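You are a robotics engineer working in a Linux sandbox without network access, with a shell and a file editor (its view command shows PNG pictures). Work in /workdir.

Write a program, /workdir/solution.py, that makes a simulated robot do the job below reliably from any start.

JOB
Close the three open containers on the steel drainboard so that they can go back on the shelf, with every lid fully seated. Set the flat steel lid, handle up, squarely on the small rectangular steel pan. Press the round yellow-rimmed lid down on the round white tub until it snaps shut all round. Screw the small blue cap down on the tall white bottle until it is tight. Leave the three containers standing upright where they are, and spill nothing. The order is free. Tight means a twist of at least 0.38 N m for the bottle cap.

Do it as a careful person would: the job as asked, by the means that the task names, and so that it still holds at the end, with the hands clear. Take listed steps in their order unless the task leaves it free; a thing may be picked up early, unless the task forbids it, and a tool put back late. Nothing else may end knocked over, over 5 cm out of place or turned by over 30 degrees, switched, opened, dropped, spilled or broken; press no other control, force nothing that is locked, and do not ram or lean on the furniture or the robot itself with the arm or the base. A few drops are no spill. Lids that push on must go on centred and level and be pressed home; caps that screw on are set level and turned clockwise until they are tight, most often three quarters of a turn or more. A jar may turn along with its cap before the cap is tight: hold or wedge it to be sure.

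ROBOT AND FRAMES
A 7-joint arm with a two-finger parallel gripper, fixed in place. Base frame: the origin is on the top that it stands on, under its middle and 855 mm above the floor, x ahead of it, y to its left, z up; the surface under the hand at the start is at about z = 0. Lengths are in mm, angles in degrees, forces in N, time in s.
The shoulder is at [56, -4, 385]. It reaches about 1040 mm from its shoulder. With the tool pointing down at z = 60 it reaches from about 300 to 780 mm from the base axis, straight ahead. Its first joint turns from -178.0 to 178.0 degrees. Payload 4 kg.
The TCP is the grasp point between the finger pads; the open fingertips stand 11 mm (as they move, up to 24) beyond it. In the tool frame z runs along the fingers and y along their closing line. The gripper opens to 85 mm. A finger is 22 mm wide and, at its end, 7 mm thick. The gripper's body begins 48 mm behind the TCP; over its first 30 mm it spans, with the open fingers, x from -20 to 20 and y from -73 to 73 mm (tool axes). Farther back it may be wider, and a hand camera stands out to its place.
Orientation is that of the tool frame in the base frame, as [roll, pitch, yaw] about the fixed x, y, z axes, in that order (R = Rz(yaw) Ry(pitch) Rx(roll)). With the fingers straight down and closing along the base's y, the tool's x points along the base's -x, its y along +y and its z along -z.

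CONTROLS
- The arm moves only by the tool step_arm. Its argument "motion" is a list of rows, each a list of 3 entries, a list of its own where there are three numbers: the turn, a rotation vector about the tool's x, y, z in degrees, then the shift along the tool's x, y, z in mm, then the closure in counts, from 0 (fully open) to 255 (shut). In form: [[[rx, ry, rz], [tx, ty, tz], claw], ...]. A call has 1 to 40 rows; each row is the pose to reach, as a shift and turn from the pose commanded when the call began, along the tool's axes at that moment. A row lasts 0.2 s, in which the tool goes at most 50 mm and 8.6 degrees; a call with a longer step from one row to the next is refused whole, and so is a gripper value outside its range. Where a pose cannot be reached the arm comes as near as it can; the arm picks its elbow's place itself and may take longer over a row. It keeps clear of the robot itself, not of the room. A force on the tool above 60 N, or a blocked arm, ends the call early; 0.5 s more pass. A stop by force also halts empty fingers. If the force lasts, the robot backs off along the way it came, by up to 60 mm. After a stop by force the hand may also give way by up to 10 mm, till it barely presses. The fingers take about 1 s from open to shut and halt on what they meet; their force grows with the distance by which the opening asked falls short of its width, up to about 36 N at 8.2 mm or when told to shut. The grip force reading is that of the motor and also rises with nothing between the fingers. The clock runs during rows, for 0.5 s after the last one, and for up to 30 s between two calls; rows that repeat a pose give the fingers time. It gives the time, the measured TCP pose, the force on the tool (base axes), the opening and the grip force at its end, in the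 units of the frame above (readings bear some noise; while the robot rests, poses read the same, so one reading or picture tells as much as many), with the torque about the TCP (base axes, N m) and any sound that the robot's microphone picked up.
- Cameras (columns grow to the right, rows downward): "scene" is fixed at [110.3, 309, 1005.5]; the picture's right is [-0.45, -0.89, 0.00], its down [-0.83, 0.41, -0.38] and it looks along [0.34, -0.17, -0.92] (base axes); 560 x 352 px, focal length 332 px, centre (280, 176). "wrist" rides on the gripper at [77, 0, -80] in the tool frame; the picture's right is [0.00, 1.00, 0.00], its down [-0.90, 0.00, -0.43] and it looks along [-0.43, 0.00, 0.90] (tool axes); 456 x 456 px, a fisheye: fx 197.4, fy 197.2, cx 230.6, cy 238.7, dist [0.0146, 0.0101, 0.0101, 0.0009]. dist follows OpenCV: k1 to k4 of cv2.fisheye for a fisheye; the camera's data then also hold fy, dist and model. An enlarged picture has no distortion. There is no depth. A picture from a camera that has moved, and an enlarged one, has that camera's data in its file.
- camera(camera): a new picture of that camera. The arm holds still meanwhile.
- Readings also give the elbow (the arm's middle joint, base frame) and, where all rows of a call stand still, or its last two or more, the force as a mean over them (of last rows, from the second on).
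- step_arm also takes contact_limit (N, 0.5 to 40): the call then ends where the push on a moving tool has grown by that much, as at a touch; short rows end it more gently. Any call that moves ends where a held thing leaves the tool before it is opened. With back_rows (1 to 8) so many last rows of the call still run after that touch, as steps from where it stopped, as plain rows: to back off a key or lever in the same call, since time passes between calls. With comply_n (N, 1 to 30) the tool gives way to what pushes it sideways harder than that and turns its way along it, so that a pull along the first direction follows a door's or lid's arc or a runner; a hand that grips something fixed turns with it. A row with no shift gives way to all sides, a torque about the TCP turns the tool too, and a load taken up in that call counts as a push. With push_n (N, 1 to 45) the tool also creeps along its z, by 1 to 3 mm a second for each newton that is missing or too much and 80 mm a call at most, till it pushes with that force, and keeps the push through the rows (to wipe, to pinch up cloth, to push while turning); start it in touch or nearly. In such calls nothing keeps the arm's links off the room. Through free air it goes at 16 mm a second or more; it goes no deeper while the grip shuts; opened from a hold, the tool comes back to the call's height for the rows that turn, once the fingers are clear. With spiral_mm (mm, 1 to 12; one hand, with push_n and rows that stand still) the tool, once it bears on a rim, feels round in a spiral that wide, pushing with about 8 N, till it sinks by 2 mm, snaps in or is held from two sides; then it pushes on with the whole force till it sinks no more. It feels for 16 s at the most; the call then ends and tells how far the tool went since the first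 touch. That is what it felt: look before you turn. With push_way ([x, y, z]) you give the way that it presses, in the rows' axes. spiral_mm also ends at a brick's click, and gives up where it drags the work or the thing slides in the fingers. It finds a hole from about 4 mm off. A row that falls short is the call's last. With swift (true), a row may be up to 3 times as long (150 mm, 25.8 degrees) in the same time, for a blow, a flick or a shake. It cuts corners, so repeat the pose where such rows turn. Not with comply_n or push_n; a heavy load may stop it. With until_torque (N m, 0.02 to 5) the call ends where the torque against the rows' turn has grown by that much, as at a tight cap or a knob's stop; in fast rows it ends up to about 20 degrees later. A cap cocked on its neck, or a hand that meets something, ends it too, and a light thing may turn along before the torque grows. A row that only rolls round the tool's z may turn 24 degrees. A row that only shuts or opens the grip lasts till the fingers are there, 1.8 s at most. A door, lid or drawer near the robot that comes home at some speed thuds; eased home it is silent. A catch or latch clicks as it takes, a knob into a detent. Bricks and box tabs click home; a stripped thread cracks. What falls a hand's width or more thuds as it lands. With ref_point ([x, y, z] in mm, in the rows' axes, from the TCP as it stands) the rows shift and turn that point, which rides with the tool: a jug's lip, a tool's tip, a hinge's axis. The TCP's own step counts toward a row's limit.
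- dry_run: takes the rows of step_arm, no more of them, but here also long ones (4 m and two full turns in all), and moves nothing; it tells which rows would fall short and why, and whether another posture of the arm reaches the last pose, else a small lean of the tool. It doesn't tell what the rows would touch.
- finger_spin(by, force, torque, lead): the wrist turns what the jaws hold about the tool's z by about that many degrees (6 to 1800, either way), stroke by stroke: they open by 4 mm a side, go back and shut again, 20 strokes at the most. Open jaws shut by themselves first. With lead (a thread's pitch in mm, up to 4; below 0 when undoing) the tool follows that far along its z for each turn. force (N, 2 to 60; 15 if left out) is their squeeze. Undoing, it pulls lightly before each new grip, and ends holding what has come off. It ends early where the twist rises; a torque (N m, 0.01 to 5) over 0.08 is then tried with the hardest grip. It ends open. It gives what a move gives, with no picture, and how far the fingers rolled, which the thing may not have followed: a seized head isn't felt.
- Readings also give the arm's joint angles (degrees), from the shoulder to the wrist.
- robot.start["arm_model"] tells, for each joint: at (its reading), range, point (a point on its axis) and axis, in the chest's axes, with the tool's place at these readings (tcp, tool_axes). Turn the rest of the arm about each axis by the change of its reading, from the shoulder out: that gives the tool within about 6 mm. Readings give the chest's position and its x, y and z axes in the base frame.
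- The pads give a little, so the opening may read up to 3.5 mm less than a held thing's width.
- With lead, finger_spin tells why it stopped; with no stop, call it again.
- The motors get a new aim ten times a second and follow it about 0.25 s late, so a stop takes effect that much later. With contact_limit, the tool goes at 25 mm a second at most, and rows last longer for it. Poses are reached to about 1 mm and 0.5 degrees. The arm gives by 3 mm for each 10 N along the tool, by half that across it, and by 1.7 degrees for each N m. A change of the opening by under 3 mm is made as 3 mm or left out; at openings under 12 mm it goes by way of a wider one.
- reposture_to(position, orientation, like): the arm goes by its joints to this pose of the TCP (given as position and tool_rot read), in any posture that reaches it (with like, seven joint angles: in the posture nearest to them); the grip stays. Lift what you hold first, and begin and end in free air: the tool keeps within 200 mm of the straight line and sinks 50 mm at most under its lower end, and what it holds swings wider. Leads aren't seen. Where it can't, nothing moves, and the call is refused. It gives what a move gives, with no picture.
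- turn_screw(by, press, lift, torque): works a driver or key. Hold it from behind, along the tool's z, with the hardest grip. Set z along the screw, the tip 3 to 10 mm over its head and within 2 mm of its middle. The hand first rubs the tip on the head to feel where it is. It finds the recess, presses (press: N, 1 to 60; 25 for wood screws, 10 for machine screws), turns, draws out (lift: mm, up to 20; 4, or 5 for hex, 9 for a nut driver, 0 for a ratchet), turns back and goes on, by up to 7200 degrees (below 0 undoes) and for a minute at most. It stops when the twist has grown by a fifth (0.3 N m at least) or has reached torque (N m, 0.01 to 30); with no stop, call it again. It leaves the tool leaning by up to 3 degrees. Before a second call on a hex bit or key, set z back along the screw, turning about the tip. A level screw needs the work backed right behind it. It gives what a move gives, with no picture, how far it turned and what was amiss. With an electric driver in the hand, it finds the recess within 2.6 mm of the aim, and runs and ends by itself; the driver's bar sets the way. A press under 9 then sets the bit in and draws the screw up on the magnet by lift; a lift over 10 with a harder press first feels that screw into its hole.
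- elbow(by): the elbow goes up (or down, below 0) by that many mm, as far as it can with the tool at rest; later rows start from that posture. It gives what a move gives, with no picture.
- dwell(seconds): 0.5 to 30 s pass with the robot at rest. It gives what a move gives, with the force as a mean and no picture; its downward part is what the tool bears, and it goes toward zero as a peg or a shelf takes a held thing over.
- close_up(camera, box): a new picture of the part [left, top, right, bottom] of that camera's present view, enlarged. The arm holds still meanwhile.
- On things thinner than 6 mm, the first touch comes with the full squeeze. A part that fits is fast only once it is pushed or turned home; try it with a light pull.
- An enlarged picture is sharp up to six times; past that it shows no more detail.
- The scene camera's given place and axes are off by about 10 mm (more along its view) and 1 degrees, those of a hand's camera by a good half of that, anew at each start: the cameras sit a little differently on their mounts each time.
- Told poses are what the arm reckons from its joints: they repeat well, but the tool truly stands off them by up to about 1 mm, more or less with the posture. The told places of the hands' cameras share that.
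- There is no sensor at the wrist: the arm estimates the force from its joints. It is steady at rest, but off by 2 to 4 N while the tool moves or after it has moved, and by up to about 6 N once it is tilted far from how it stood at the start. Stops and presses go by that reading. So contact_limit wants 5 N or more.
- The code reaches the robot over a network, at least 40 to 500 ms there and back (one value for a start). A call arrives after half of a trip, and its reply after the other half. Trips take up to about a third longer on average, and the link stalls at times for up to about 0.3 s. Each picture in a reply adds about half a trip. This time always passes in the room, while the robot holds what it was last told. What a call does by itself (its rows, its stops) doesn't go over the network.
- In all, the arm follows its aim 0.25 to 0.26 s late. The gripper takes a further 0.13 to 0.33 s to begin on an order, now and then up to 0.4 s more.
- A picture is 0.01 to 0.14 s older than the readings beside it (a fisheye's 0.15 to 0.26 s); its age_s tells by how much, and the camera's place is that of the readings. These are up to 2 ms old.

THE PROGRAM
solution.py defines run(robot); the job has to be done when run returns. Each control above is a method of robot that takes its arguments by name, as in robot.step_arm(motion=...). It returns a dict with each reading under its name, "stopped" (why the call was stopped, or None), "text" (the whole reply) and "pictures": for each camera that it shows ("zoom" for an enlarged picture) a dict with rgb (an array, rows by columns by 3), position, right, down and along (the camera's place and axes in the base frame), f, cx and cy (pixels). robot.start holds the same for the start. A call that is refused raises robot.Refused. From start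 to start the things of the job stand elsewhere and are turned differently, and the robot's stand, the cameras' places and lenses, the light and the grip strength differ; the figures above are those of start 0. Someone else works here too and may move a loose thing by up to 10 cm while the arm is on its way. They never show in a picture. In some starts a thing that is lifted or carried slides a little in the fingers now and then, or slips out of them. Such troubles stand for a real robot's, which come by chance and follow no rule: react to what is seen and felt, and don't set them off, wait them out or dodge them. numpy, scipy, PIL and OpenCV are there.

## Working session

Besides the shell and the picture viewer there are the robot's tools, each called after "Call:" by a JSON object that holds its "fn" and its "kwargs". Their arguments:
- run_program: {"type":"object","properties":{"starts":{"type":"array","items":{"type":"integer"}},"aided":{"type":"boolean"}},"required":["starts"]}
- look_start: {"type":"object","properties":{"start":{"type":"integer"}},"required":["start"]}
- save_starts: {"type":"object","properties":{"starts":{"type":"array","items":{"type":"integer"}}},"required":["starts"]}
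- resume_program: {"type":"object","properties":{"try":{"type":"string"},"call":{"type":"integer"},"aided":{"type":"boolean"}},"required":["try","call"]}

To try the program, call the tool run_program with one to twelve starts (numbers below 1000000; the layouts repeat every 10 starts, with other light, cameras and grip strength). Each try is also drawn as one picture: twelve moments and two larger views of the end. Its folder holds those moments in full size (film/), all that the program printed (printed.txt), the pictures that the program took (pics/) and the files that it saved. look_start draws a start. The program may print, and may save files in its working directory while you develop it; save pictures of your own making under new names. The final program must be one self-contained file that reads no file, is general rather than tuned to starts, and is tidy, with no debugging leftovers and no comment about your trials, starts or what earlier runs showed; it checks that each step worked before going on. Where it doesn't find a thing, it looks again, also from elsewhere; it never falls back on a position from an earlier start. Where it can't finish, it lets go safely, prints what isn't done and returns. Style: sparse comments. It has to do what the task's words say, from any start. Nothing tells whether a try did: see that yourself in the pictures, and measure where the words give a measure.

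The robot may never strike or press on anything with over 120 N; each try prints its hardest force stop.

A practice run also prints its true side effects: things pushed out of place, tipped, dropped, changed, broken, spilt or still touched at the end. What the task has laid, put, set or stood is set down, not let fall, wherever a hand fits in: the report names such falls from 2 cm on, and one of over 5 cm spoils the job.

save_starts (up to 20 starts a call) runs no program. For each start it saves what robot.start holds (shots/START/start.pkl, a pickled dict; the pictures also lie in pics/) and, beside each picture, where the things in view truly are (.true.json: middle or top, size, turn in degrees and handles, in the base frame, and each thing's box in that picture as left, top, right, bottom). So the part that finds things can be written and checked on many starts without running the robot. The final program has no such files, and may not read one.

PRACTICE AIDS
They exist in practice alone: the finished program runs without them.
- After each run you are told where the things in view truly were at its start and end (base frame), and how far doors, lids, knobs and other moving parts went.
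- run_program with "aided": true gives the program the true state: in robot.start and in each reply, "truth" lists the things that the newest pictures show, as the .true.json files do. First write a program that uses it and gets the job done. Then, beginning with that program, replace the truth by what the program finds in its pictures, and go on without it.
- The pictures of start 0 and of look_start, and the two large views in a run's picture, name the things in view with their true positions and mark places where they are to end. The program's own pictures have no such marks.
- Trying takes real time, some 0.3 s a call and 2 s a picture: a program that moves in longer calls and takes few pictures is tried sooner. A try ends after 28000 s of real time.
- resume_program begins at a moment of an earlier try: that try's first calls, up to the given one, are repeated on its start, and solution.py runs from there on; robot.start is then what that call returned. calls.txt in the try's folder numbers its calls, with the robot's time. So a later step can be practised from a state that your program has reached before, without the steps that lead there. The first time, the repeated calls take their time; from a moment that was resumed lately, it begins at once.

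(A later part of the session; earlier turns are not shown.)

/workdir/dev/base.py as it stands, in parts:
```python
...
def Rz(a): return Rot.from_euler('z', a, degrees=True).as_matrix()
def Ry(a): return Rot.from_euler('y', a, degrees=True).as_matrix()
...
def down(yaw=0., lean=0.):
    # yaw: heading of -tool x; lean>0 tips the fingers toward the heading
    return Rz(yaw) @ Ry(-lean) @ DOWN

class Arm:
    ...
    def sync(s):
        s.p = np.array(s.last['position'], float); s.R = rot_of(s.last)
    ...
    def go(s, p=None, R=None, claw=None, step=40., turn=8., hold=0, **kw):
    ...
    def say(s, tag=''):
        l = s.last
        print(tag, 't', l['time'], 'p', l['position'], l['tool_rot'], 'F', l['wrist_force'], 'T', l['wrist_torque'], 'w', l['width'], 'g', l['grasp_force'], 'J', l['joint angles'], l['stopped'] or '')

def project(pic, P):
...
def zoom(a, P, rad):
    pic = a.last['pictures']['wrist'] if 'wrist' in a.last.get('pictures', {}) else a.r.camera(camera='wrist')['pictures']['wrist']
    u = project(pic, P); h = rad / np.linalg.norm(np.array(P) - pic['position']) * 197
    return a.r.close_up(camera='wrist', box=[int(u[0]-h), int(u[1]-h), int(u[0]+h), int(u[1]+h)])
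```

Call:
{"fn": "run_program", "kwargs": {"starts": [0], "aided": true}}

```text
start 0: the program ran to its end; ended at 36 s after 30 calls; force stops 0; side effects: none; picture: runs/002_start0/film.png
truly, at the start (base frame, mm): steel pan lid middle [305.0, 373.0, 18.0], turned -171.0 degrees; sixth size steel pan middle [574.0, 312.0, 33.0], turned -85.0 degrees; soda crystals tub middle [386.0, 177.0, 54.0], turned 112.0 degrees; pot detergent bottle middle [591.0, 80.0, 119.0], turned -173.0 degrees; lid middle [400.0, 19.0, 5.0], turned -90.0 degrees; bottle cap middle [280.0, 230.0, 9.0], turned -90.0 degrees
truly, at the end (base frame, mm): steel pan lid middle [305.0, 373.0, 18.0], turned -171.0 degrees; sixth size steel pan middle [574.0, 312.0, 33.0], turned -85.0 degrees; soda crystals tub middle [386.0, 177.0, 54.0], turned 112.0 degrees; pot detergent bottle middle [591.0, 80.0, 119.0], turned -173.0 degrees; lid middle [400.0, 19.0, 5.0], turned -90.0 degrees; left mixer hot tap middle [635.0, -280.0, 158.0], turned to 0.0 degrees (shut 0.0, open 120.0); left swing spout middle [573.0, -332.0, 201.0], turned to -38.0 degrees (shut -70.0, open 70.0)
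truly, parts that move: left swing spout turns from -70 (shut) to 70 (open) degrees: -38 at the start, -38 to -38 on the way, -38 at the end; left mixer hot tap turns from 0 (shut) to 120 (open) degrees: 0 at the start, 0 to 0 on the way, 0 at the end
 array([ 4.303e-01,  4.000e-04, -9.027e-01]), 'f': 276.3, 'cx': 226.8, 'cy': 304.1, 'age_s': 0.247, 'rgb': (456, 456, 3)}
soda crystals tub t 30.9 p [406.2, 177.7, 170.4] [-180.0, 0.0, 180.0] F [0.5, 2.1, 1.6] T [-0.27, 0.03, -0.26] w 85.1 g 0.0 J [-5.6, 41.9, -48.4, 114.6, 45.5, 44.5, 109.6] 
time: 30.9
position: [406.2, 177.7, 170.4]
tool_rot: [-180.0, 0.0, 180.0]
wrist_force: [0.5, 2.1, 1.6]
mean force: [1.07, 1.68, 0.32]
wrist_torque: [-0.27, 0.03, -0.26]
width: 85.1
grasp_force: 0.0
joint angles: [-5.6, 41.9, -48.4, 114.6, 45.5, 44.5, 109.6]
elbow: [335.1, -34.1, 701.1]
joints allow a turn about the tool's z of: [360.0, -90.0]
chest position: [0.1, 0.2, 384.7]
chest axes: [[1.0, 0.0, 0.0], [0.0, 1.0, 0.0], [0.0, 0.0, 1.0]] [] dict_keys(['stopped', 'text', 'time', 'position', 'tool_rot', 'wrist_force', 'mean force', 'wrist_torque', 'width', 'grasp_force', 'joint angles', 'elbow', "joints allow a turn about the tool's z of", 'chest position', 'chest axes', 'truth', 'pictures'])
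1.82 times; it has an f, cx and cy of its own {'position': array([329.6, 176.2, 249.2]), 'right': array([3.e-04, 1.e+00, 3.e-04]), 'down': array([ 9.026e-01, -4.000e-04,  4.305e-01]), 'along': array([ 4.305e-01,  1.000e-04, -9.026e-01]), 'f': 358.8, 'cx': 226.8, 'cy': 267.9, 'age_s': 0.255, 'rgb': (456, 456, 3)}
pot detergent bottle t 35.7 p [601.5, 80.4, 290.2] [180.0, 0.0, -180.0] F [0.6, 2.3, 1.3] T [-0.23, 0.14, -0.11] w 85.1 g 0.1 J [-17.5, 48.4, -54.0, 73.3, 38.4, 76.7, 144.7] 
time: 35.7
position: [601.5, 80.4, 290.2]
tool_rot: [180.0, 0.0, -180.0]
wrist_force: [0.6, 2.3, 1.3]
mean force: [0.57, 1.64, 0.32]
wrist_torque: [-0.23, 0.14, -0.11]
width: 85.1
grasp_force: 0.1
joint angles: [-17.5, 48.4, -54.0, 73.3, 38.4, 76.7, 144.7]
elbow: [354.0, -101.1, 668.0]
joints allow a turn about the tool's z of: [360.0, -40.0]
chest position: [0.1, 0.2, 384.7]
chest axes: [[1.0, 0.0, 0.0], [0.0, 1.0, 0.0], [0.0, 0.0, 1.0]] [] dict_keys(['stopped', 'text', 'time', 'position', 'tool_rot', 'wrist_force', 'mean force', 'wrist_torque', 'width', 'grasp_force', 'joint angles', 'elbow', "joints allow a turn about the tool's z of", 'chest position', 'chest axes', 'truth', 'pictures'])
3.23 times; it has an f, cx and cy of its own {'position': array([524.9,  79. , 368.8]), 'right': array([3.e-04, 1.e+00, 4.e-04]), 'down': array([ 9.027e-01, -4.000e-04,  4.304e-01]), 'along': array([ 4.304e-01,  3.000e-04, -9.027e-01]), 'f': 637.1, 'cx': 224.5, 'cy': 221.1, 'age_s': 0.225, 'rgb': (456, 456, 3)}
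```

```bash
cd /workdir; ls runs/002_start0 runs/002_start0/pics; cat runs/002_start0/calls.txt | head -40; grep -n "STOP" runs/002_start0/printed.txt; cat > dev/mont.py <<'EOF'
import sys
from PIL import Image, ImageDraw
out, cols, size = sys.argv[1], int(sys.argv[2]), int(sys.argv[3]); fs = sys.argv[4:]
ims = [Image.open(f).convert('RGB') for f in fs]
ims = [i.resize((size, int(i.height * size / i.width)), Image.LANCZOS) for i in ims]
h = max(i.height for i in ims)
W = Image.new('RGB', (size * cols, h * ((len(ims) + cols - 1) // cols)))
for k, i in enumerate(ims):
    ImageDraw.Draw(i).text((3, 3), '/'.join(fs[k].split('/')[-3:]).replace('pics/', '')[-36:], fill=(255, 0, 255))
    W.paste(i, (k % cols * size, k // cols * h))
W.save(out)
EOF
python3 dev/mont.py /tmp/m.png 3 456 runs/002_start0/pics/*zoom*.png
```

```text
runs/002_start0:
calls.txt
film
film.png
pics
printed.txt
solution.py

runs/002_start0/pics:
000_scene.json
000_scene.png
000_wrist.json
000_wrist.png
005_wrist.json
005_wrist.png
006_zoom.json
006_zoom.png
011_wrist.json
011_wrist.png
012_zoom.json
012_zoom.png
017_wrist.json
017_wrist.png
018_zoom.json
018_zoom.png
023_wrist.json
023_wrist.png
024_zoom.json
024_zoom.png
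029_wrist.json
029_wrist.png
030_zoom.json
030_zoom.png
034_wrist.json
034_wrist.png
035_zoom.json
035_zoom.png
1 1.3 s step_arm
2 2.7 s step_arm
3 5.0 s step_arm
4 5.1 s camera
5 5.3 s close_up
6 7.3 s step_arm
7 9.3 s step_arm
8 11.8 s step_arm
9 11.9 s camera
10 12.0 s close_up
11 14.2 s step_arm
12 16.3 s step_arm
13 19.2 s step_arm
14 19.4 s camera
15 19.5 s close_up
16 21.4 s step_arm
17 23.4 s step_arm
18 25.4 s step_arm
19 25.5 s camera
20 25.6 s close_up
21 27.2 s step_arm
22 29.1 s step_arm
23 30.9 s step_arm
24 30.9 s camera
25 31.1 s close_up
26 32.5 s step_arm
27 34.5 s step_arm
28 35.7 s step_arm
29 35.8 s camera
30 35.9 s close_up
```

View /tmp/m.png

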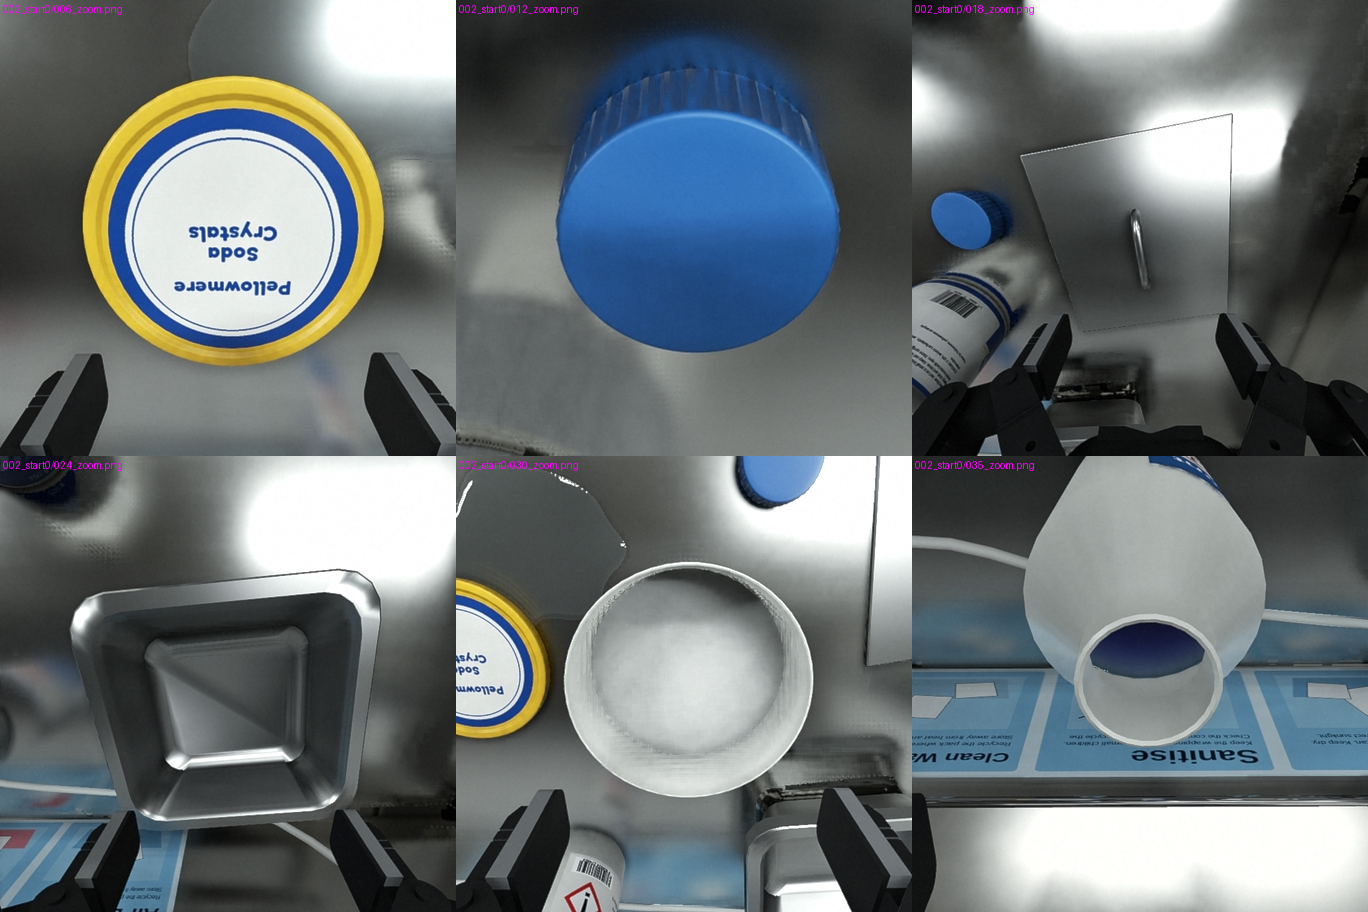

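View /workdir/runs/002_start0/film.png

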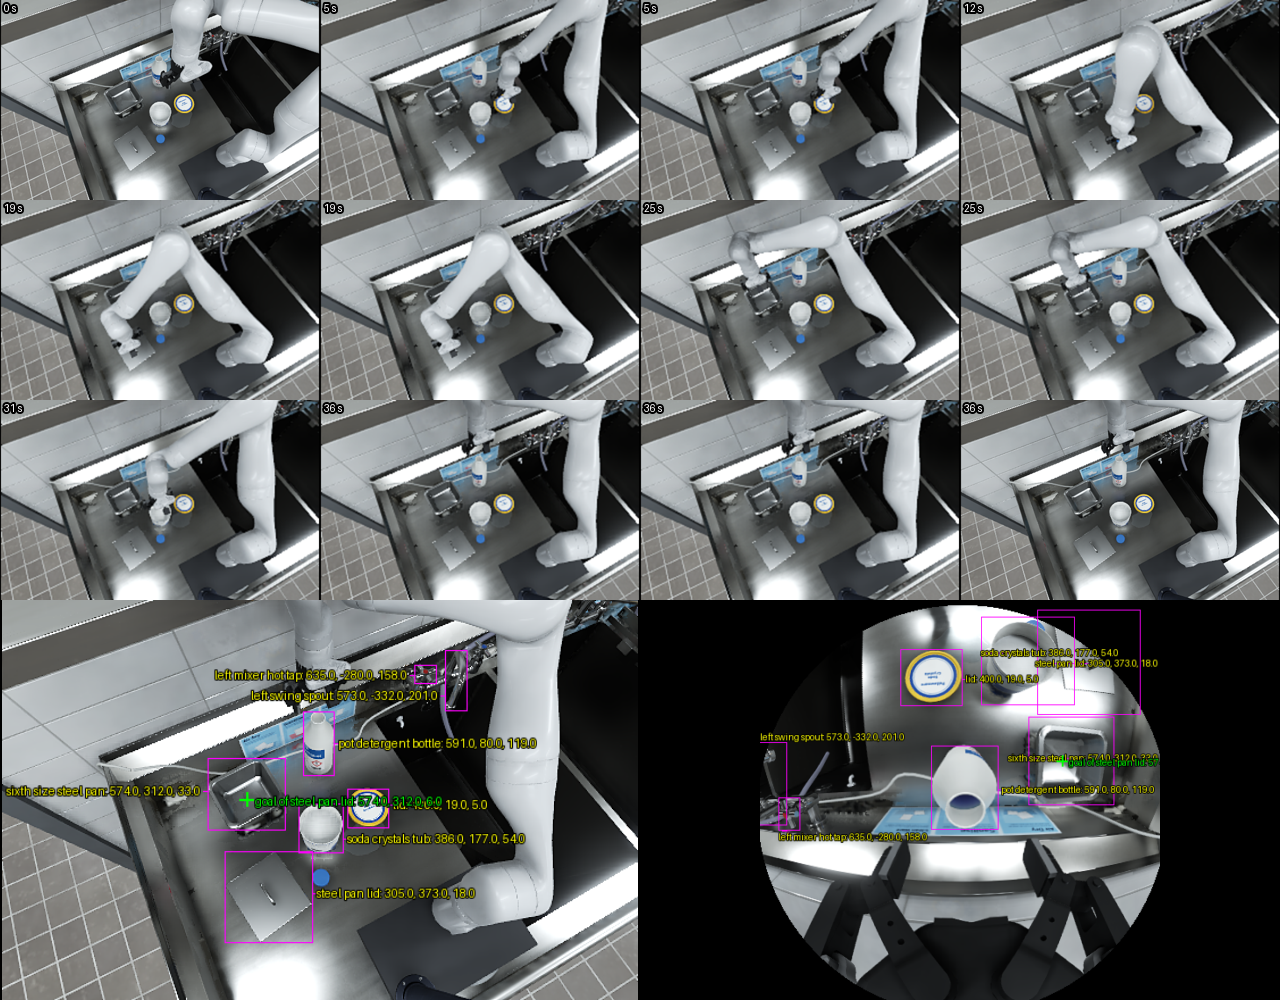

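```bash
cd /workdir; cat > dev/e2.py <<'EOF'
def run(robot):
    a = Arm(robot)
    T = {t['name']: t for t in robot.start['truth']}
    def c(n): return np.array(T[n]['centre'])
    L = c('lid')
    a.go([L[0], L[1], 200], claw=255, hold=6)
    def probe(x, y, z0=45, z1=5):
        a.go([x, y, z0], hold=2)
        f0 = a.last['wrist_force']
        a.go([x, y, z1], step=2, contact_limit=5); a.say(f'probe {x-L[0]} {y-L[1]} f0 {f0}')
        r = robot.dwell(seconds=0.5); print(r['position'], r['mean force'])
        a.go([x, y, z0])
    probe(L[0], L[1] - 85)
    probe(L[0], L[1])
    probe(L[0], L[1] - 40)
    probe(L[0], L[1] - 58)
    a.go([L[0], L[1], 200], claw=0, hold=5)
    # low angle view from the sink side
    a.go([L[0], L[1] - 100, 200], down(90, 0))
    a.go([L[0], L[1] - 100, 130], down(90, 30))
    a.go([L[0], L[1] - 75, 40], down(90, 45), hold=2); a.say()
    zoom(a, L, 70)
    zoom(a, L + [0, -55, 0], 20)
    zoom(a, L + [0, 55, 0], 25)
    a.go([L[0], L[1] - 75, 25], down(90, 55), hold=2); a.say()
    zoom(a, L, 70)
    zoom(a, L + [55, 0, 0], 20)
    robot.camera(camera='scene')
EOF
cat dev/base.py dev/e2.py > solution.py
```

```text
(no output)
```

Call:
{"fn": "run_program", "kwargs": {"starts": [0], "aided": true}}

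```text
start 0: the program ran to its end; ended at 36 s after 33 calls; force stops 0; side effects: none; picture: runs/003_start0/film.png
truly, at the start (base frame, mm): steel pan lid middle [305.0, 373.0, 18.0], turned -171.0 degrees; sixth size steel pan middle [574.0, 312.0, 33.0], turned -85.0 degrees; soda crystals tub middle [386.0, 177.0, 54.0], turned 112.0 degrees; pot detergent bottle middle [591.0, 80.0, 119.0], turned -173.0 degrees; lid middle [400.0, 19.0, 5.0], turned -90.0 degrees; bottle cap middle [280.0, 230.0, 9.0], turned -90.0 degrees
truly, at the end (base frame, mm): steel pan lid middle [305.0, 373.0, 18.0], turned -171.0 degrees; sixth size steel pan middle [574.0, 312.0, 33.0], turned -85.0 degrees; soda crystals tub middle [386.0, 177.0, 54.0], turned 112.0 degrees; pot detergent bottle middle [591.0, 80.0, 119.0], turned -173.0 degrees; lid middle [400.0, 19.0, 5.0], turned -90.0 degrees; left mixer hot tap middle [635.0, -280.0, 158.0], turned to 0.0 degrees (shut 0.0, open 120.0); bottle cap middle [280.0, 230.0, 9.0], turned -90.0 degrees
truly, parts that move: left mixer hot tap turns from 0 (shut) to 120 (open) degrees: 0 at the start, 0 to 0 on the way, 0 at the end; left swing spout turns from -70 (shut) to 70 (open) degrees: -38 at the start, -38 to -38 on the way, -38 at the end
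STOP stopped in row 13: the force on the tool changed by as much as was asked; the commanded pose now lies on the row's line, as far along as the tool got
probe 0.0 -85.0 f0 [-0.8, 1.7, 1.4] t 8.3 p [400.4, -65.8, 24.0] [180.0, -0.1, 179.9] F [0.4, 1.7, 2.2] T [-0.25, 0.0, -0.09] w 0.0 g 28.7 J [-30.1, 55.8, -26.2, 124.5, 83.0, 21.6, 112.0] stopped in row 13: the force on the tool changed by as much as was asked; the commanded pose now lies on the row's line, as far along as the tool got
[400.5, -66.1, 24.0] [0.45, 1.59, 2.01]
STOP stopped in row 8: the force on the tool changed by as much as was asked; the commanded pose now lies on the row's line, as far along as the tool got
probe 0.0 0.0 f0 [-0.8, 2.1, 1.7] t 14.1 p [399.4, 18.0, 33.3] [180.0, -0.1, 179.9] F [0.7, -0.4, 0.6] T [0.23, 0.03, -0.2] w 0.0 g 26.0 J [-17.0, 54.5, -27.5, 125.9, 82.6, 22.3, 98.0] stopped in row 8: the force on the tool changed by as much as was asked; the commanded pose now lies on the row's line, as far along as the tool got
[400.1, 19.2, 33.5] [1.19, -0.07, 0.19]
STOP stopped in row 8: the force on the tool changed by as much as was asked; the commanded pose now lies on the row's line, as far along as the tool got
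probe 0.0 -40.0 f0 [-0.6, 1.6, 1.3] t 19.3 p [400.2, -19.7, 33.5] [180.0, -0.1, 179.9] F [0.7, 2.0, 1.8] T [-0.07, 0.02, -0.12] w 0.0 g 26.0 J [-22.9, 54.3, -26.7, 125.8, 81.9, 21.7, 105.1] stopped in row 8: the force on the tool changed by as much as was asked; the commanded pose now lies on the row's line, as far along as the tool got
[400.2, -19.7, 33.5] [0.73, 2.14, 1.54]
STOP stopped in row 8: the force on the tool changed by as much as was asked; the commanded pose now lies on the row's line, as far along as the tool got
probe 0.0 -58.0 f0 [0.5, 1.3, 2.3] t 24.8 p [399.8, -38.5, 33.5] [180.0, -0.1, 179.9] F [-1.1, 0.9, 1.9] T [-0.08, -0.28, -0.08] w 0.0 g 25.7 J [-25.9, 54.2, -26.5, 125.5, 81.1, 21.5, 109.0] stopped in row 8: the force on the tool changed by as much as was asked; the commanded pose now lies on the row's line, as far along as the tool got
[399.8, -38.6, 33.6] [-1.14, 1.1, 1.71]
 t 34.0 p [397.0, -57.5, 191.8] [-179.5, 2.0, -110.6] F [-0.8, 1.3, 1.3] T [-0.17, -0.25, -0.07] w 85.1 g 0.1 J [-49.5, 96.7, -120.9, 122.8, 78.9, 117.4, 175.2] 
 t 35.7 p [396.2, -57.0, 190.7] [-179.4, 3.0, -110.6] F [0.1, 1.8, 0.7] T [-0.06, -0.18, -0.04] w 85.1 g 0.0 J [-50.2, 97.2, -121.3, 123.3, 79.1, 117.0, 175.5]
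```

```bash
cd /workdir; cat > dev/top.py <<'EOF'
import sys; sys.path.insert(0,'/workdir/dev')
from base import *
import json
from PIL import Image
def loadpic(f):
    p = json.load(open(f.replace('.png', '.json')))
    for k in ('position','right','down','along','dist'):
        if k in p: p[k] = np.array(p[k], float)
    p['rgb'] = np.array(Image.open(f).convert('RGB')); return p
def top(pic, z=0, xr=(-250, 850), yr=(-850, 750), s=2.5, grid=True):
    X, Y = np.meshgrid(np.arange(xr[1], xr[0], -s), np.arange(yr[1], yr[0], -s), indexing='ij')
    u = project(pic, np.stack([X, Y, np.full_like(X, z)], -1)).astype(np.float32)
    im = cv2.remap(pic['rgb'], u[..., 0], u[..., 1], cv2.INTER_LINEAR)
    im = (255 * (im / 255.) ** 0.6).astype(np.uint8)
    if grid:
        for x in range(-200, 900, 100):
            for y in range(-800, 800, 100):
                cv2.circle(im, (int((yr[1] - y) / s), int((xr[1] - x) / s)), 3 if x == 0 or y == 0 else 1, (255, 0, 0), -1)
    return im
if __name__ == '__main__':
    ims = []
    for s, c in [(0, 'scene'), (14, 'scene'), (14, 'wrist'), (19, 'scene')]:
        d = pickle.load(open(f'shots/{s}/start.pkl', 'rb')); ims.append(top(d['pictures'][c]))
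    Image.fromarray(np.vstack([np.hstack(ims[:2]), np.hstack(ims[2:])])).save('/tmp/m.png')
EOF
python3 dev/top.py
```

```text
(no output)
```

View /tmp/m.png

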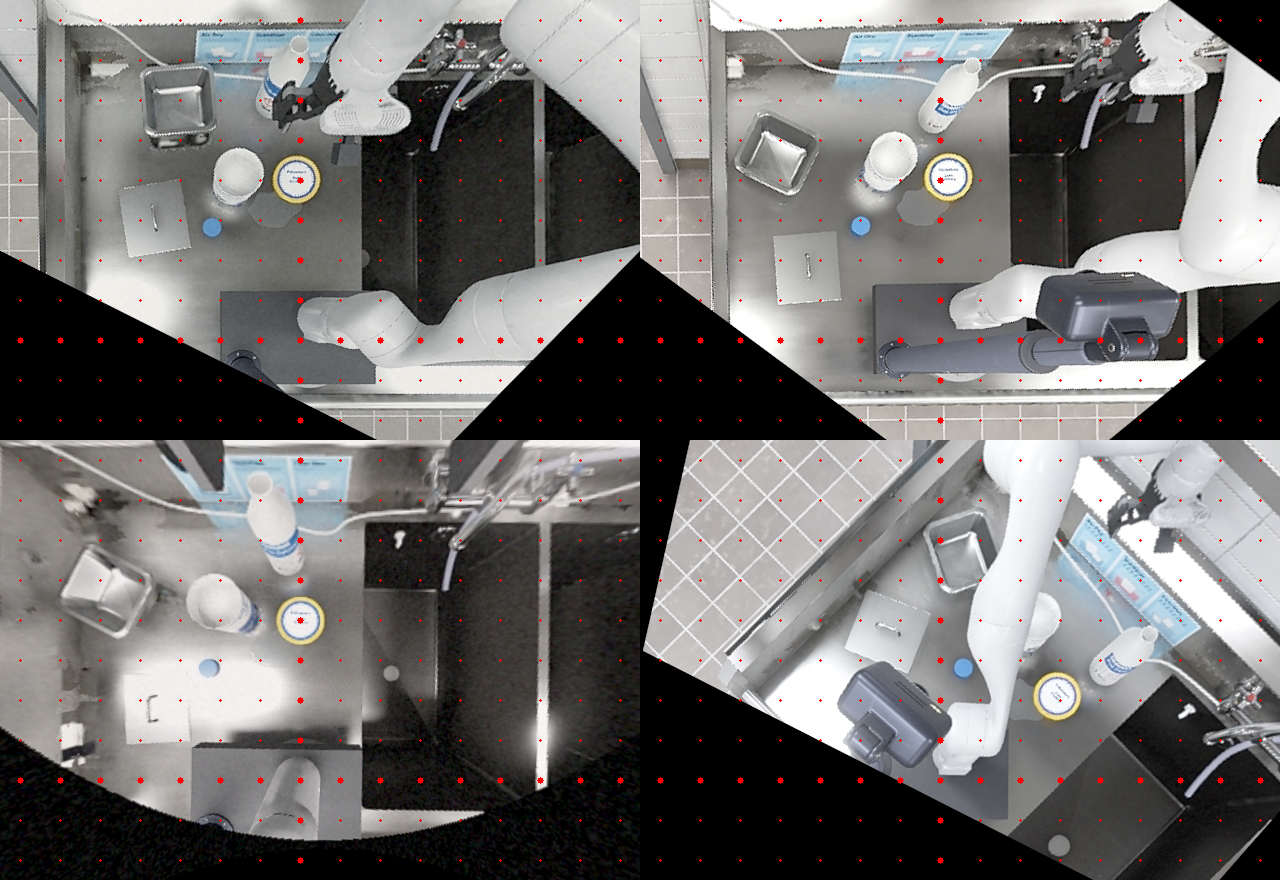

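View /tmp/scene1.png

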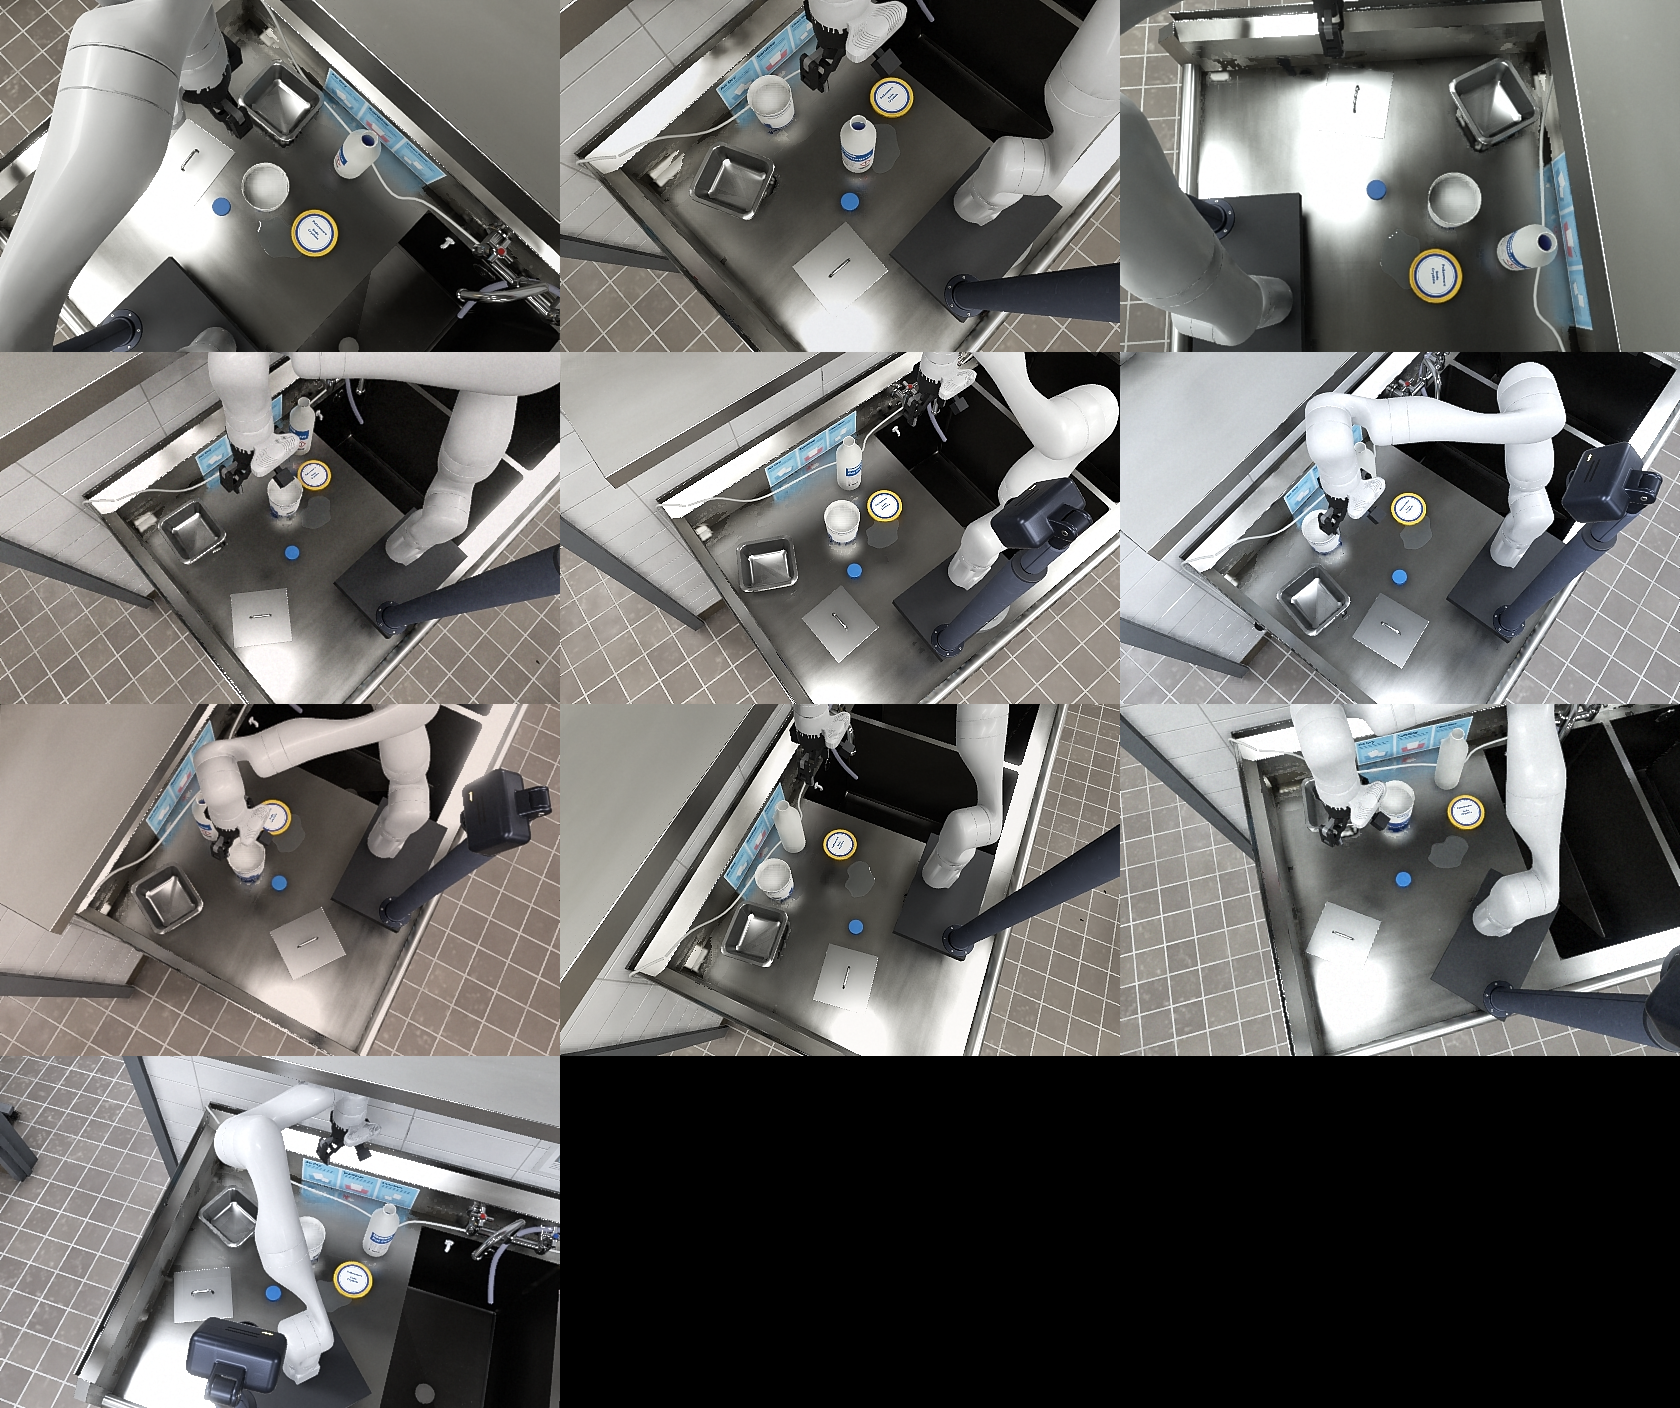

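```bash
cd /workdir; cat > dev/kin.py <<'EOF'
from scipy.optimize import least_squares
def axis_rot(a, t):
    K = np.array([[0, -a[2], a[1]], [a[2], 0, -a[0]], [-a[1], a[0], 0]])
    return np.eye(3) + np.sin(t) * K + (1 - np.cos(t)) * K @ K
class Kin:
    def __init__(s, start):
        m = start['arm_model']; C = np.array(start['chest axes']).T; c = np.array(start['chest position'])
        s.at = np.array(m['at']); s.range = np.array(m['range'])
        s.pt = np.array(m['point']) @ C.T + c; s.ax = np.array(m['axis']) @ C.T
        s.ax /= np.linalg.norm(s.ax, axis=1)[:, None]
        s.tcp = C @ m['tcp'] + c; s.Rt = Rot.from_matrix(C @ np.array(m['tool_axes']).T).as_matrix()
    def fk(s, q):
        R = np.eye(3); t = np.zeros(3); pts = []; axs = []
        for i in range(7):
            pts.append(R @ s.pt[i] + t); axs.append(R @ s.ax[i])
            Q = axis_rot(s.ax[i], np.radians(q[i] - s.at[i]))
            t = t + R @ (s.pt[i] - Q @ s.pt[i]); R = R @ Q
        return R @ s.tcp + t, R @ s.Rt, np.array(pts), np.array(axs)
    def ik(s, p, R, q0, pull=0.0, n=60):
        q = np.array(q0, float)
        for _ in range(n):
            pc, Rc, pts, axs = s.fk(q)
            e = np.r_[(p - pc) / 300, Rot.from_matrix(R @ Rc.T).as_rotvec()]
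            J = np.vstack([np.cross(axs, pc - pts).T / 300, axs.T])
            Ji = J.T @ np.linalg.inv(J @ J.T + 1e-3 * np.eye(6))
            d = Ji @ e
            if pull:
                mid = s.range.mean(1); half = (s.range[:, 1] - s.range[:, 0]) / 2
                g = -((q - mid) / half) ** 7
                d += pull * (np.eye(7) - Ji @ J) @ g
            d *= min(1, 0.3 / (np.abs(d).max() + 1e-9))
            q = np.clip(q + np.degrees(d), s.range[:, 0], s.range[:, 1])
            if np.abs(d).max() < 1e-4: break
        return q, np.linalg.norm(e)
EOF
cat > /tmp/t.py <<'EOF'
import sys; sys.path.insert(0,'/workdir/dev')
from base import *
exec(open('/workdir/dev/kin.py').read())
np.set_printoptions(precision=1, suppress=True, linewidth=150)
d = pickle.load(open('shots/0/start.pkl','rb')); K = Kin(d)
for q in ([0]*7, [-30.1, 55.8, -26.2, 124.5, 83.0, 21.6, 112.0], [-49.5, 96.7, -120.9, 122.8, 78.9, 117.4, 175.2]):
    p,R,pts,axs = K.fk(q); print(p, Rot.from_matrix(R).as_euler('xyz',degrees=True)); print(np.c_[pts,axs])
def horiz(az, side):
    z = np.array([np.cos(np.radians(az)), np.sin(np.radians(az)), 0]); y = np.array([0,0,side]); return np.c_[np.cross(y,z), y, z]
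rng = np.random.default_rng(0)
for P in ([400,-180,5],[330,-180,5],[386,177,112],[597,137,112]):
  for az in (30,45,60,75,90):
    for side in (1,-1):
        R = horiz(az, side); p = np.array(P,float) - (45*R[:,2] if P[2]>50 else 0)
        best=[]
        for k in range(12):
            q0 = [rng.uniform(-90,30), 60, rng.uniform(-40,40), 90, rng.uniform(-170,170), rng.uniform(-100,100), rng.uniform(-170,170)]
            q,e = K.ik(p,R,q0,pull=0.3)
            if e<2e-3:
                m = np.minimum(q-K.range[:,0],K.range[:,1]-q).min(); best.append((m,q,K.fk(q)[2][3]))
        best.sort(key=lambda b:-b[0])
        print(P,az,side,'cam',R[:,0], *(best[0] if best else ['none']))
EOF
python3 /tmp/t.py
```

```text
[  60.     1.5 1429.4] [ -0.  -0. 180.]
[[  60.1    0.2  256.4    0.     0.     1. ]
 [  60.1   -5.2  384.7    0.     1.     0. ]
 [  60.   -11.6  595.1   -0.    -0.    -1. ]
 [  60.    -5.2  805.5    0.     1.     0. ]
 [  60.     1.1 1014.    -0.    -0.    -1. ]
 [  60.     1.3 1119.9    0.     1.    -0. ]
 [  60.     1.5 1287.4   -0.     0.    -1. ]]
[400.3 -65.7  24.1] [180.   -0.1 179.9]
[[  60.1    0.2  256.4    0.     0.     1. ]
 [  57.4   -4.5  384.7    0.5    0.9    0. ]
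 [ 204.7  -97.3  503.1   -0.7    0.4   -0.6]
 [ 356.7 -178.9  623.6    0.2    0.9    0.4]
 [ 386.7 -102.   432.    -0.1   -0.3    0.9]
 [ 401.1  -65.8  333.6   -0.9    0.4    0. ]
 [ 400.6  -65.7  166.1    0.    -0.     1. ]]
[397.2 -56.8 191.9] [-179.6    2.1 -110.6]
[[  60.1    0.2  256.4    0.     0.     1. ]
 [  56.    -3.3  384.7    0.8    0.6    0. ]
 [ 186.9 -166.4  360.2   -0.6    0.8    0.1]
 [ 320.5 -327.9  341.1   -0.3   -0.4    0.9]
 [ 366.8 -155.5  449.1   -0.2   -0.8   -0.5]
 [ 391.2  -66.6  501.2   -1.     0.3   -0. ]
 [ 394.3  -61.3  333.8   -0.    -0.     1. ]]
[400, -180, 5] 30 1 cam [-0.5  0.9  0. ] 25.529359273606815 [-82.9 100.5  -5.4  92.9 112.4 -79.8 100.3] [ 105.5 -411.3  308.9]
[400, -180, 5] 30 -1 cam [ 0.5 -0.9  0. ] 25.332787655610574 [-84.3 100.7  -6.9  92.9 113.8 -78.2 -80.4] [  95.7 -412.   307.7]
[400, -180, 5] 45 1 cam [-0.7  0.7  0. ] 26.79067350265646 [-76.7  99.2  -4.6  80.6 122.5 -86.2  87.4] [ 150.6 -405.3  318. ]
[400, -180, 5] 45 -1 cam [ 0.7 -0.7  0. ] 26.826357798834636 [-76.3  99.2  -4.1  80.7 122.  -86.6 -92.3] [ 153.2 -404.8  318.2]
[400, -180, 5] 60 1 cam [-0.9  0.5  0. ] 24.483382996325517 [ -76.1  101.5  -14.3   66.6  -39.5   89.7 -108.1] [ 153.7 -401.8  302.3]
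[400, -180, 5] 60 -1 cam [ 0.9 -0.5  0. ] 24.043162685970955 [-77.4 102.  -16.7  66.6 -37.2  88.5  70.5] [ 144.1 -403.3  299.4]
[400, -180, 5] 75 1 cam [-1.   0.3  0. ] 16.257200351181567 [ -70.9  105.5  -21.3   50.8  -26.8  100.7 -118.3] [ 187.5 -385.5  274.6]
[400, -180, 5] 75 -1 cam [ 1.  -0.3  0. ] 17.644677108949367 [-73.2 106.7 -27.   50.7 -21.3  99.4  58.6] [ 170.9 -388.3  266.8]
[400, -180, 5] 90 1 cam [-1.  0.  0.] 0.8197223605948807 [ -62.6  111.1  -27.5   31.8  -16.9  116.2 -124.1] [ 235.9 -352.   235.9]
[400, -180, 5] 90 -1 cam [ 1. -0.  0.] 1.3330512241651888 [-63.9 112.  -33.1  31.7 -11.9 115.7  53.8] [ 226.7 -354.1  230.3]
[330, -180, 5] 30 1 cam [-0.5  0.9  0. ] 25.60226124216797 [-91.3 100.4  -1.6  94.1 120.5 -81.1 101.7] [  45.2 -413.5  309. ]
[330, -180, 5] 30 -1 cam [ 0.5 -0.9  0. ] 25.645996181970702 [-90.3 100.4  -0.5  94.2 119.5 -82.3 -77.6] [  52.7 -413.8  309.2]
[330, -180, 5] 45 1 cam [-0.7  0.7  0. ] 27.009982221180607 [-83.2  99.   -0.5  83.4 128.3 -88.1  91.5] [ 103.8 -413.2  319.1]
[330, -180, 5] 45 -1 cam [ 0.7 -0.7  0. ] 27.020941359209715 [-82.8  99.    0.   83.4 127.8 -88.6 -88.1] [ 106.9 -412.9  319.1]
[330, -180, 5] 60 1 cam [-0.9  0.5  0. ] 25.14762084652368 [ -84.3  100.9  -13.5   71.5  -32.1   89.  -105.1] [  95.2 -411.9  307. ]
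[330, -180, 5] 60 -1 cam [ 0.9 -0.5  0. ] 25.00288533723608 [-84.8 101.  -14.3  71.5 -31.3  88.7  74.4] [  91.8 -412.   306.1]
[330, -180, 5] 75 1 cam [-1.   0.3  0. ] 18.715212625950514 [ -79.   103.8  -20.5   59.1  -19.8   98.3 -114.2] [ 132.4 -402.6  286.7]
[330, -180, 5] 75 -1 cam [ 1.  -0.3  0. ] 19.56155377493606 [-80.9 104.7 -24.4  59.  -16.2  97.4  63.3] [ 118.8 -403.4  280.8]
[330, -180, 5] 90 1 cam [-1.  0.  0.] 6.57878344258657 [ -69.7  106.5  -21.5   46.4  -13.9  110.4 -116. ] [ 194.6 -381.   267.5]
[330, -180, 5] 90 -1 cam [ 1. -0.  0.] 7.154523899812659 [-71.6 107.5 -26.7  46.2  -9.4 109.8  61.1] [ 181.  -383.5  261. ]
[386, 177, 112] 30 1 cam [-0.5  0.9  0. ] none
[386, 177, 112] 30 -1 cam [ 0.5 -0.9  0. ] none
[386, 177, 112] 45 1 cam [-0.7  0.7  0. ] 9.245621874429702 [-57.9 111.4  -6.2 135.8  90.7 -73.8 156.4] [ 263.8 -334.8  231.7]
[386, 177, 112] 45 -1 cam [ 0.7 -0.7  0. ] 9.459147171112619 [-82.3 116.5 -17.  135.5  92.5 -43.  -24.4] [ 104.7 -374.5  198.4]
[386, 177, 112] 60 1 cam [-0.9  0.5  0. ] 17.771775308357277 [-68.7 102.5 -21.4 127.2 109.3 -45.9 124.3] [ 204.1 -385.2  295.9]
[386, 177, 112] 60 -1 cam [ 0.9 -0.5  0. ] 17.436731530882625 [-52.6  97.8  -8.8 127.6 101.5 -67.4 -48.7] [ 309.2 -334.4  328.9]
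[386, 177, 112] 75 1 cam [-1.   0.3  0. ] 28.9338832323252 [-63.9  96.9 -29.2 116.1 -46.9  46.5 -88.5] [ 238.5 -378.   337. ]
[386, 177, 112] 75 -1 cam [ 1.  -0.3  0. ] 28.7212012388091 [-55.8  92.9 -20.9 116.3 -56.9  56.  100.9] [ 291.3 -351.   365.9]
[386, 177, 112] 90 1 cam [-1.  0.  0.] 40.13527210160656 [-36.5  85.8  -9.6 103.6 124.8 -76.9  92.1] [ 393.9 -254.   416.9]
[386, 177, 112] 90 -1 cam [ 1. -0.  0.] 39.2625742606962 [-35.7  85.6  -8.5 103.8 -55.9  77.7  92.9] [ 397.3 -249.4  417.9]
[597, 137, 112] 30 1 cam [-0.5  0.9  0. ] 21.937289932624125 [ -41.8  101.7  -28.   123.1 -118.4   80.7  -38.4] [ 363.4 -279.7  302.3]
[597, 137, 112] 30 -1 cam [ 0.5 -0.9  0. ] 22.056105094542758 [-42.2 101.9 -28.3 122.9  61.8 -80.3 -38.3] [ 361.4 -281.4  300.8]
[597, 137, 112] 45 1 cam [-0.7  0.7  0. ] 31.823650522962183 [-39.6  90.7 -19.  113.2  77.2 -74.9 116.5] [ 380.7 -272.4  381.4]
[597, 137, 112] 45 -1 cam [ 0.7 -0.7  0. ] 31.896768442123346 [-42.2  91.9 -22.  113.1  78.4 -71.1 -62.6] [ 367.6 -287.   373.5]
[597, 137, 112] 60 1 cam [-0.9  0.5  0. ] 39.63572657363318 [-36.9  86.4 -14.8  98.9  94.8 -74.8  93.7] [ 392.3 -256.6  413.1]
[597, 137, 112] 60 -1 cam [ 0.9 -0.5  0. ] 39.29559455241022 [-38.   86.7 -16.2  98.9  95.7 -73.3 -86.4] [ 387.7 -262.7  410.8]
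[597, 137, 112] 75 1 cam [-1.   0.3  0. ] 37.94682094347665 [-36.9  88.1 -19.3  81.  115.2 -76.5  72.2] [ 392.9 -256.9  401.2]
[597, 137, 112] 75 -1 cam [ 1.  -0.3  0. ] 38.26897651912901 [-36.   87.7 -17.9  81.1 -66.   77.6  72.9] [ 396.6 -251.9  403.4]
[597, 137, 112] 90 1 cam [-1.  0.  0.] 29.947886072416182 [ -33.7   93.6  -25.9   58.9  -47.2   87.1 -126.6] [ 406.1 -238.2  361.1]
[597, 137, 112] 90 -1 cam [ 1. -0.  0.] 30.677917417254776 [-36.4  95.3 -32.5  58.8 -40.7  84.1  50.4] [ 393.7 -253.9  349.2]
```

```bash
cd /workdir; cat > dev/e3.py <<'EOF'
def horiz(az, side, pitch=0):
    z = Rz(az) @ Ry(pitch) @ [1, 0, 0]; y = Rz(az) @ Ry(pitch) @ [0, 0, side]; return np.c_[np.cross(y, z), y, z]
def repo(a, K, p, R, q0):
    q, e = K.ik(np.array(p, float), R, q0, pull=0.3)
    a.last = a.r.reposture_to(position=list(map(float, p)), orientation=list(map(float, Rot.from_matrix(R).as_euler('xyz', degrees=True))), like=list(map(float, q)))
    a.sync(); print(np.round(q, 1), e); a.say('repo')
def run(robot):
    a = Arm(robot); K = Kin(robot.start)
    repo(a, K, [380, -150, 400], down(-90), [-20, 20, 0, 90, 0, 70, -90])
    robot.camera(camera='wrist'); robot.camera(camera='scene')
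    repo(a, K, [400, 100, 400], horiz(60, -1, 20), [-40, 40, 0, 100, 90, -70, -90])
    robot.camera(camera='wrist'); robot.camera(camera='scene')
    a.go([400, 0, 300], hold=2); a.say()
    robot.camera(camera='wrist')
    a.go([450, -100, 400], horiz(40, -1, 20), hold=2); a.say()
    robot.camera(camera='wrist')
    a.go([400, -200, 200], horiz(50, -1, 10), hold=2); a.say()
    robot.camera(camera='wrist')
    a.go([400, -250, 80], horiz(60, -1, 0), hold=2); a.say()
    robot.camera(camera='wrist')
    a.go([380, -230, 5], horiz(60, -1, 0), hold=2, step=10); a.say()
    robot.camera(camera='wrist'); robot.camera(camera='scene')
EOF
cat dev/base.py dev/kin.py dev/e3.py > solution.py
```

```text
(no output)
```

Call:
{"fn": "run_program", "kwargs": {"starts": [0], "aided": true}}

```text
start 0: the program ran to its end; ended at 41 s after 17 calls; force stops 0; side effects: none; picture: runs/004_start0/film.png
truly, at the start (base frame, mm): steel pan lid middle [305.0, 373.0, 18.0], turned -171.0 degrees; sixth size steel pan middle [574.0, 312.0, 33.0], turned -85.0 degrees; soda crystals tub middle [386.0, 177.0, 54.0], turned 112.0 degrees; pot detergent bottle middle [591.0, 80.0, 119.0], turned -173.0 degrees; lid middle [400.0, 19.0, 5.0], turned -90.0 degrees; bottle cap middle [280.0, 230.0, 9.0], turned -90.0 degrees
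truly, at the end (base frame, mm): steel pan lid middle [305.0, 373.0, 18.0], turned -171.0 degrees; sixth size steel pan middle [574.0, 312.0, 33.0], turned -85.0 degrees; soda crystals tub middle [386.0, 177.0, 54.0], turned 112.0 degrees; pot detergent bottle middle [591.0, 80.0, 119.0], turned -173.0 degrees; lid middle [400.0, 19.0, 5.0], turned -90.0 degrees; left swing spout middle [573.0, -332.0, 201.0], turned to -38.0 degrees (shut -70.0, open 70.0); left mixer hot tap middle [635.0, -280.0, 158.0], turned to 0.0 degrees (shut 0.0, open 120.0); left mixer cold tap middle [635.0, -480.0, 158.0], turned to 0.0 degrees (shut 0.0, open 120.0)
truly, parts that move: left swing spout turns from -70 (shut) to 70 (open) degrees: -38 at the start, -38 to -38 on the way, -38 at the end; left mixer hot tap turns from 0 (shut) to 120 (open) degrees: 0 at the start, 0 to 0 on the way, 0 at the end; left mixer cold tap turns from 0 (shut) to 120 (open) degrees: 0 at the start, 0 to 0 on the way, 0 at the end
[  25.1   59.7  125.   101.4  -50.1  112.7 -175. ] 0.009512827266780554
repo t 16.7 p [380.1, -150.2, 399.7] [-179.8, -0.1, 90.2] F [-0.5, 0.4, 0.1] T [0.07, -0.24, -0.3] w 85.1 g 0.1 J [25.0, 59.7, 124.9, 101.2, -50.0, 112.8, -175.5] 
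[ -48.1   16.2  -11.9  138.8  106.4  -71.9 -117. ] 0.00017831382184036674
repo t 29.2 p [400.5, 100.1, 400.0] [-110.0, 0.0, -30.1] F [0.2, 2.1, -0.6] T [-0.11, 0.09, -0.19] w 85.1 g 0.1 J [-46.2, 16.0, -9.8, 138.8, 106.1, -72.5, -116.9] 
 t 31.3 p [399.6, -0.1, 299.6] [-110.0, 0.1, -30.1] F [-1.6, 4.2, 1.6] T [-0.29, 0.29, -0.8] w 85.1 g 0.0 J [-55.6, 38.6, -4.1, 131.1, 116.2, -71.9, -101.2] 
 t 33.2 p [449.6, -100.3, 400.6] [-109.8, 0.0, -49.8] F [0.6, 3.6, 0.9] T [-0.24, 0.36, -0.61] w 85.1 g 0.1 J [-60.2, 23.1, -0.2, 124.6, 109.2, -78.5, -122.4] 
 t 35.7 p [400.0, -200.3, 200.0] [-99.9, 0.0, -39.7] F [0.1, 1.5, 0.8] T [-0.08, 0.34, -0.43] w 85.1 g 0.1 J [-70.7, 65.6, 1.4, 100.6, 122.5, -88.5, -101.1] 
 t 37.7 p [400.2, -250.2, 79.8] [-90.3, 0.0, -29.9] F [-0.6, 2.5, 0.8] T [-0.02, 0.29, -0.66] w 85.1 g 0.1 J [-70.6, 92.4, -0.5, 63.1, 128.3, -105.1, -109.4] 
 t 40.9 p [379.8, -230.4, 5.2] [-90.1, 0.0, -29.9] F [0.1, 2.7, 1.7] T [-0.18, 0.22, -0.69] w 85.1 g 0.1 J [-71.7, 101.8, 0.1, 57.0, 129.8, -103.8, -106.0]
```

```bash
cd /workdir; ls runs/004_start0/pics/*.png; python3 dev/mont.py /tmp/m.png 3 560 $(ls runs/004_start0/pics/*.png | tail -n +3 | grep wrist | head -6) ; python3 dev/mont.py /tmp/m2.png 2 560 $(ls runs/004_start0/pics/*.png | tail -n 2)
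```

```text
runs/004_start0/pics/000_scene.png
runs/004_start0/pics/000_wrist.png
runs/004_start0/pics/003_wrist.png
runs/004_start0/pics/004_scene.png
runs/004_start0/pics/007_wrist.png
runs/004_start0/pics/008_scene.png
runs/004_start0/pics/010_wrist.png
runs/004_start0/pics/012_wrist.png
runs/004_start0/pics/015_wrist.png
runs/004_start0/pics/017_wrist.png
runs/004_start0/pics/020_wrist.png
runs/004_start0/pics/021_scene.png
```

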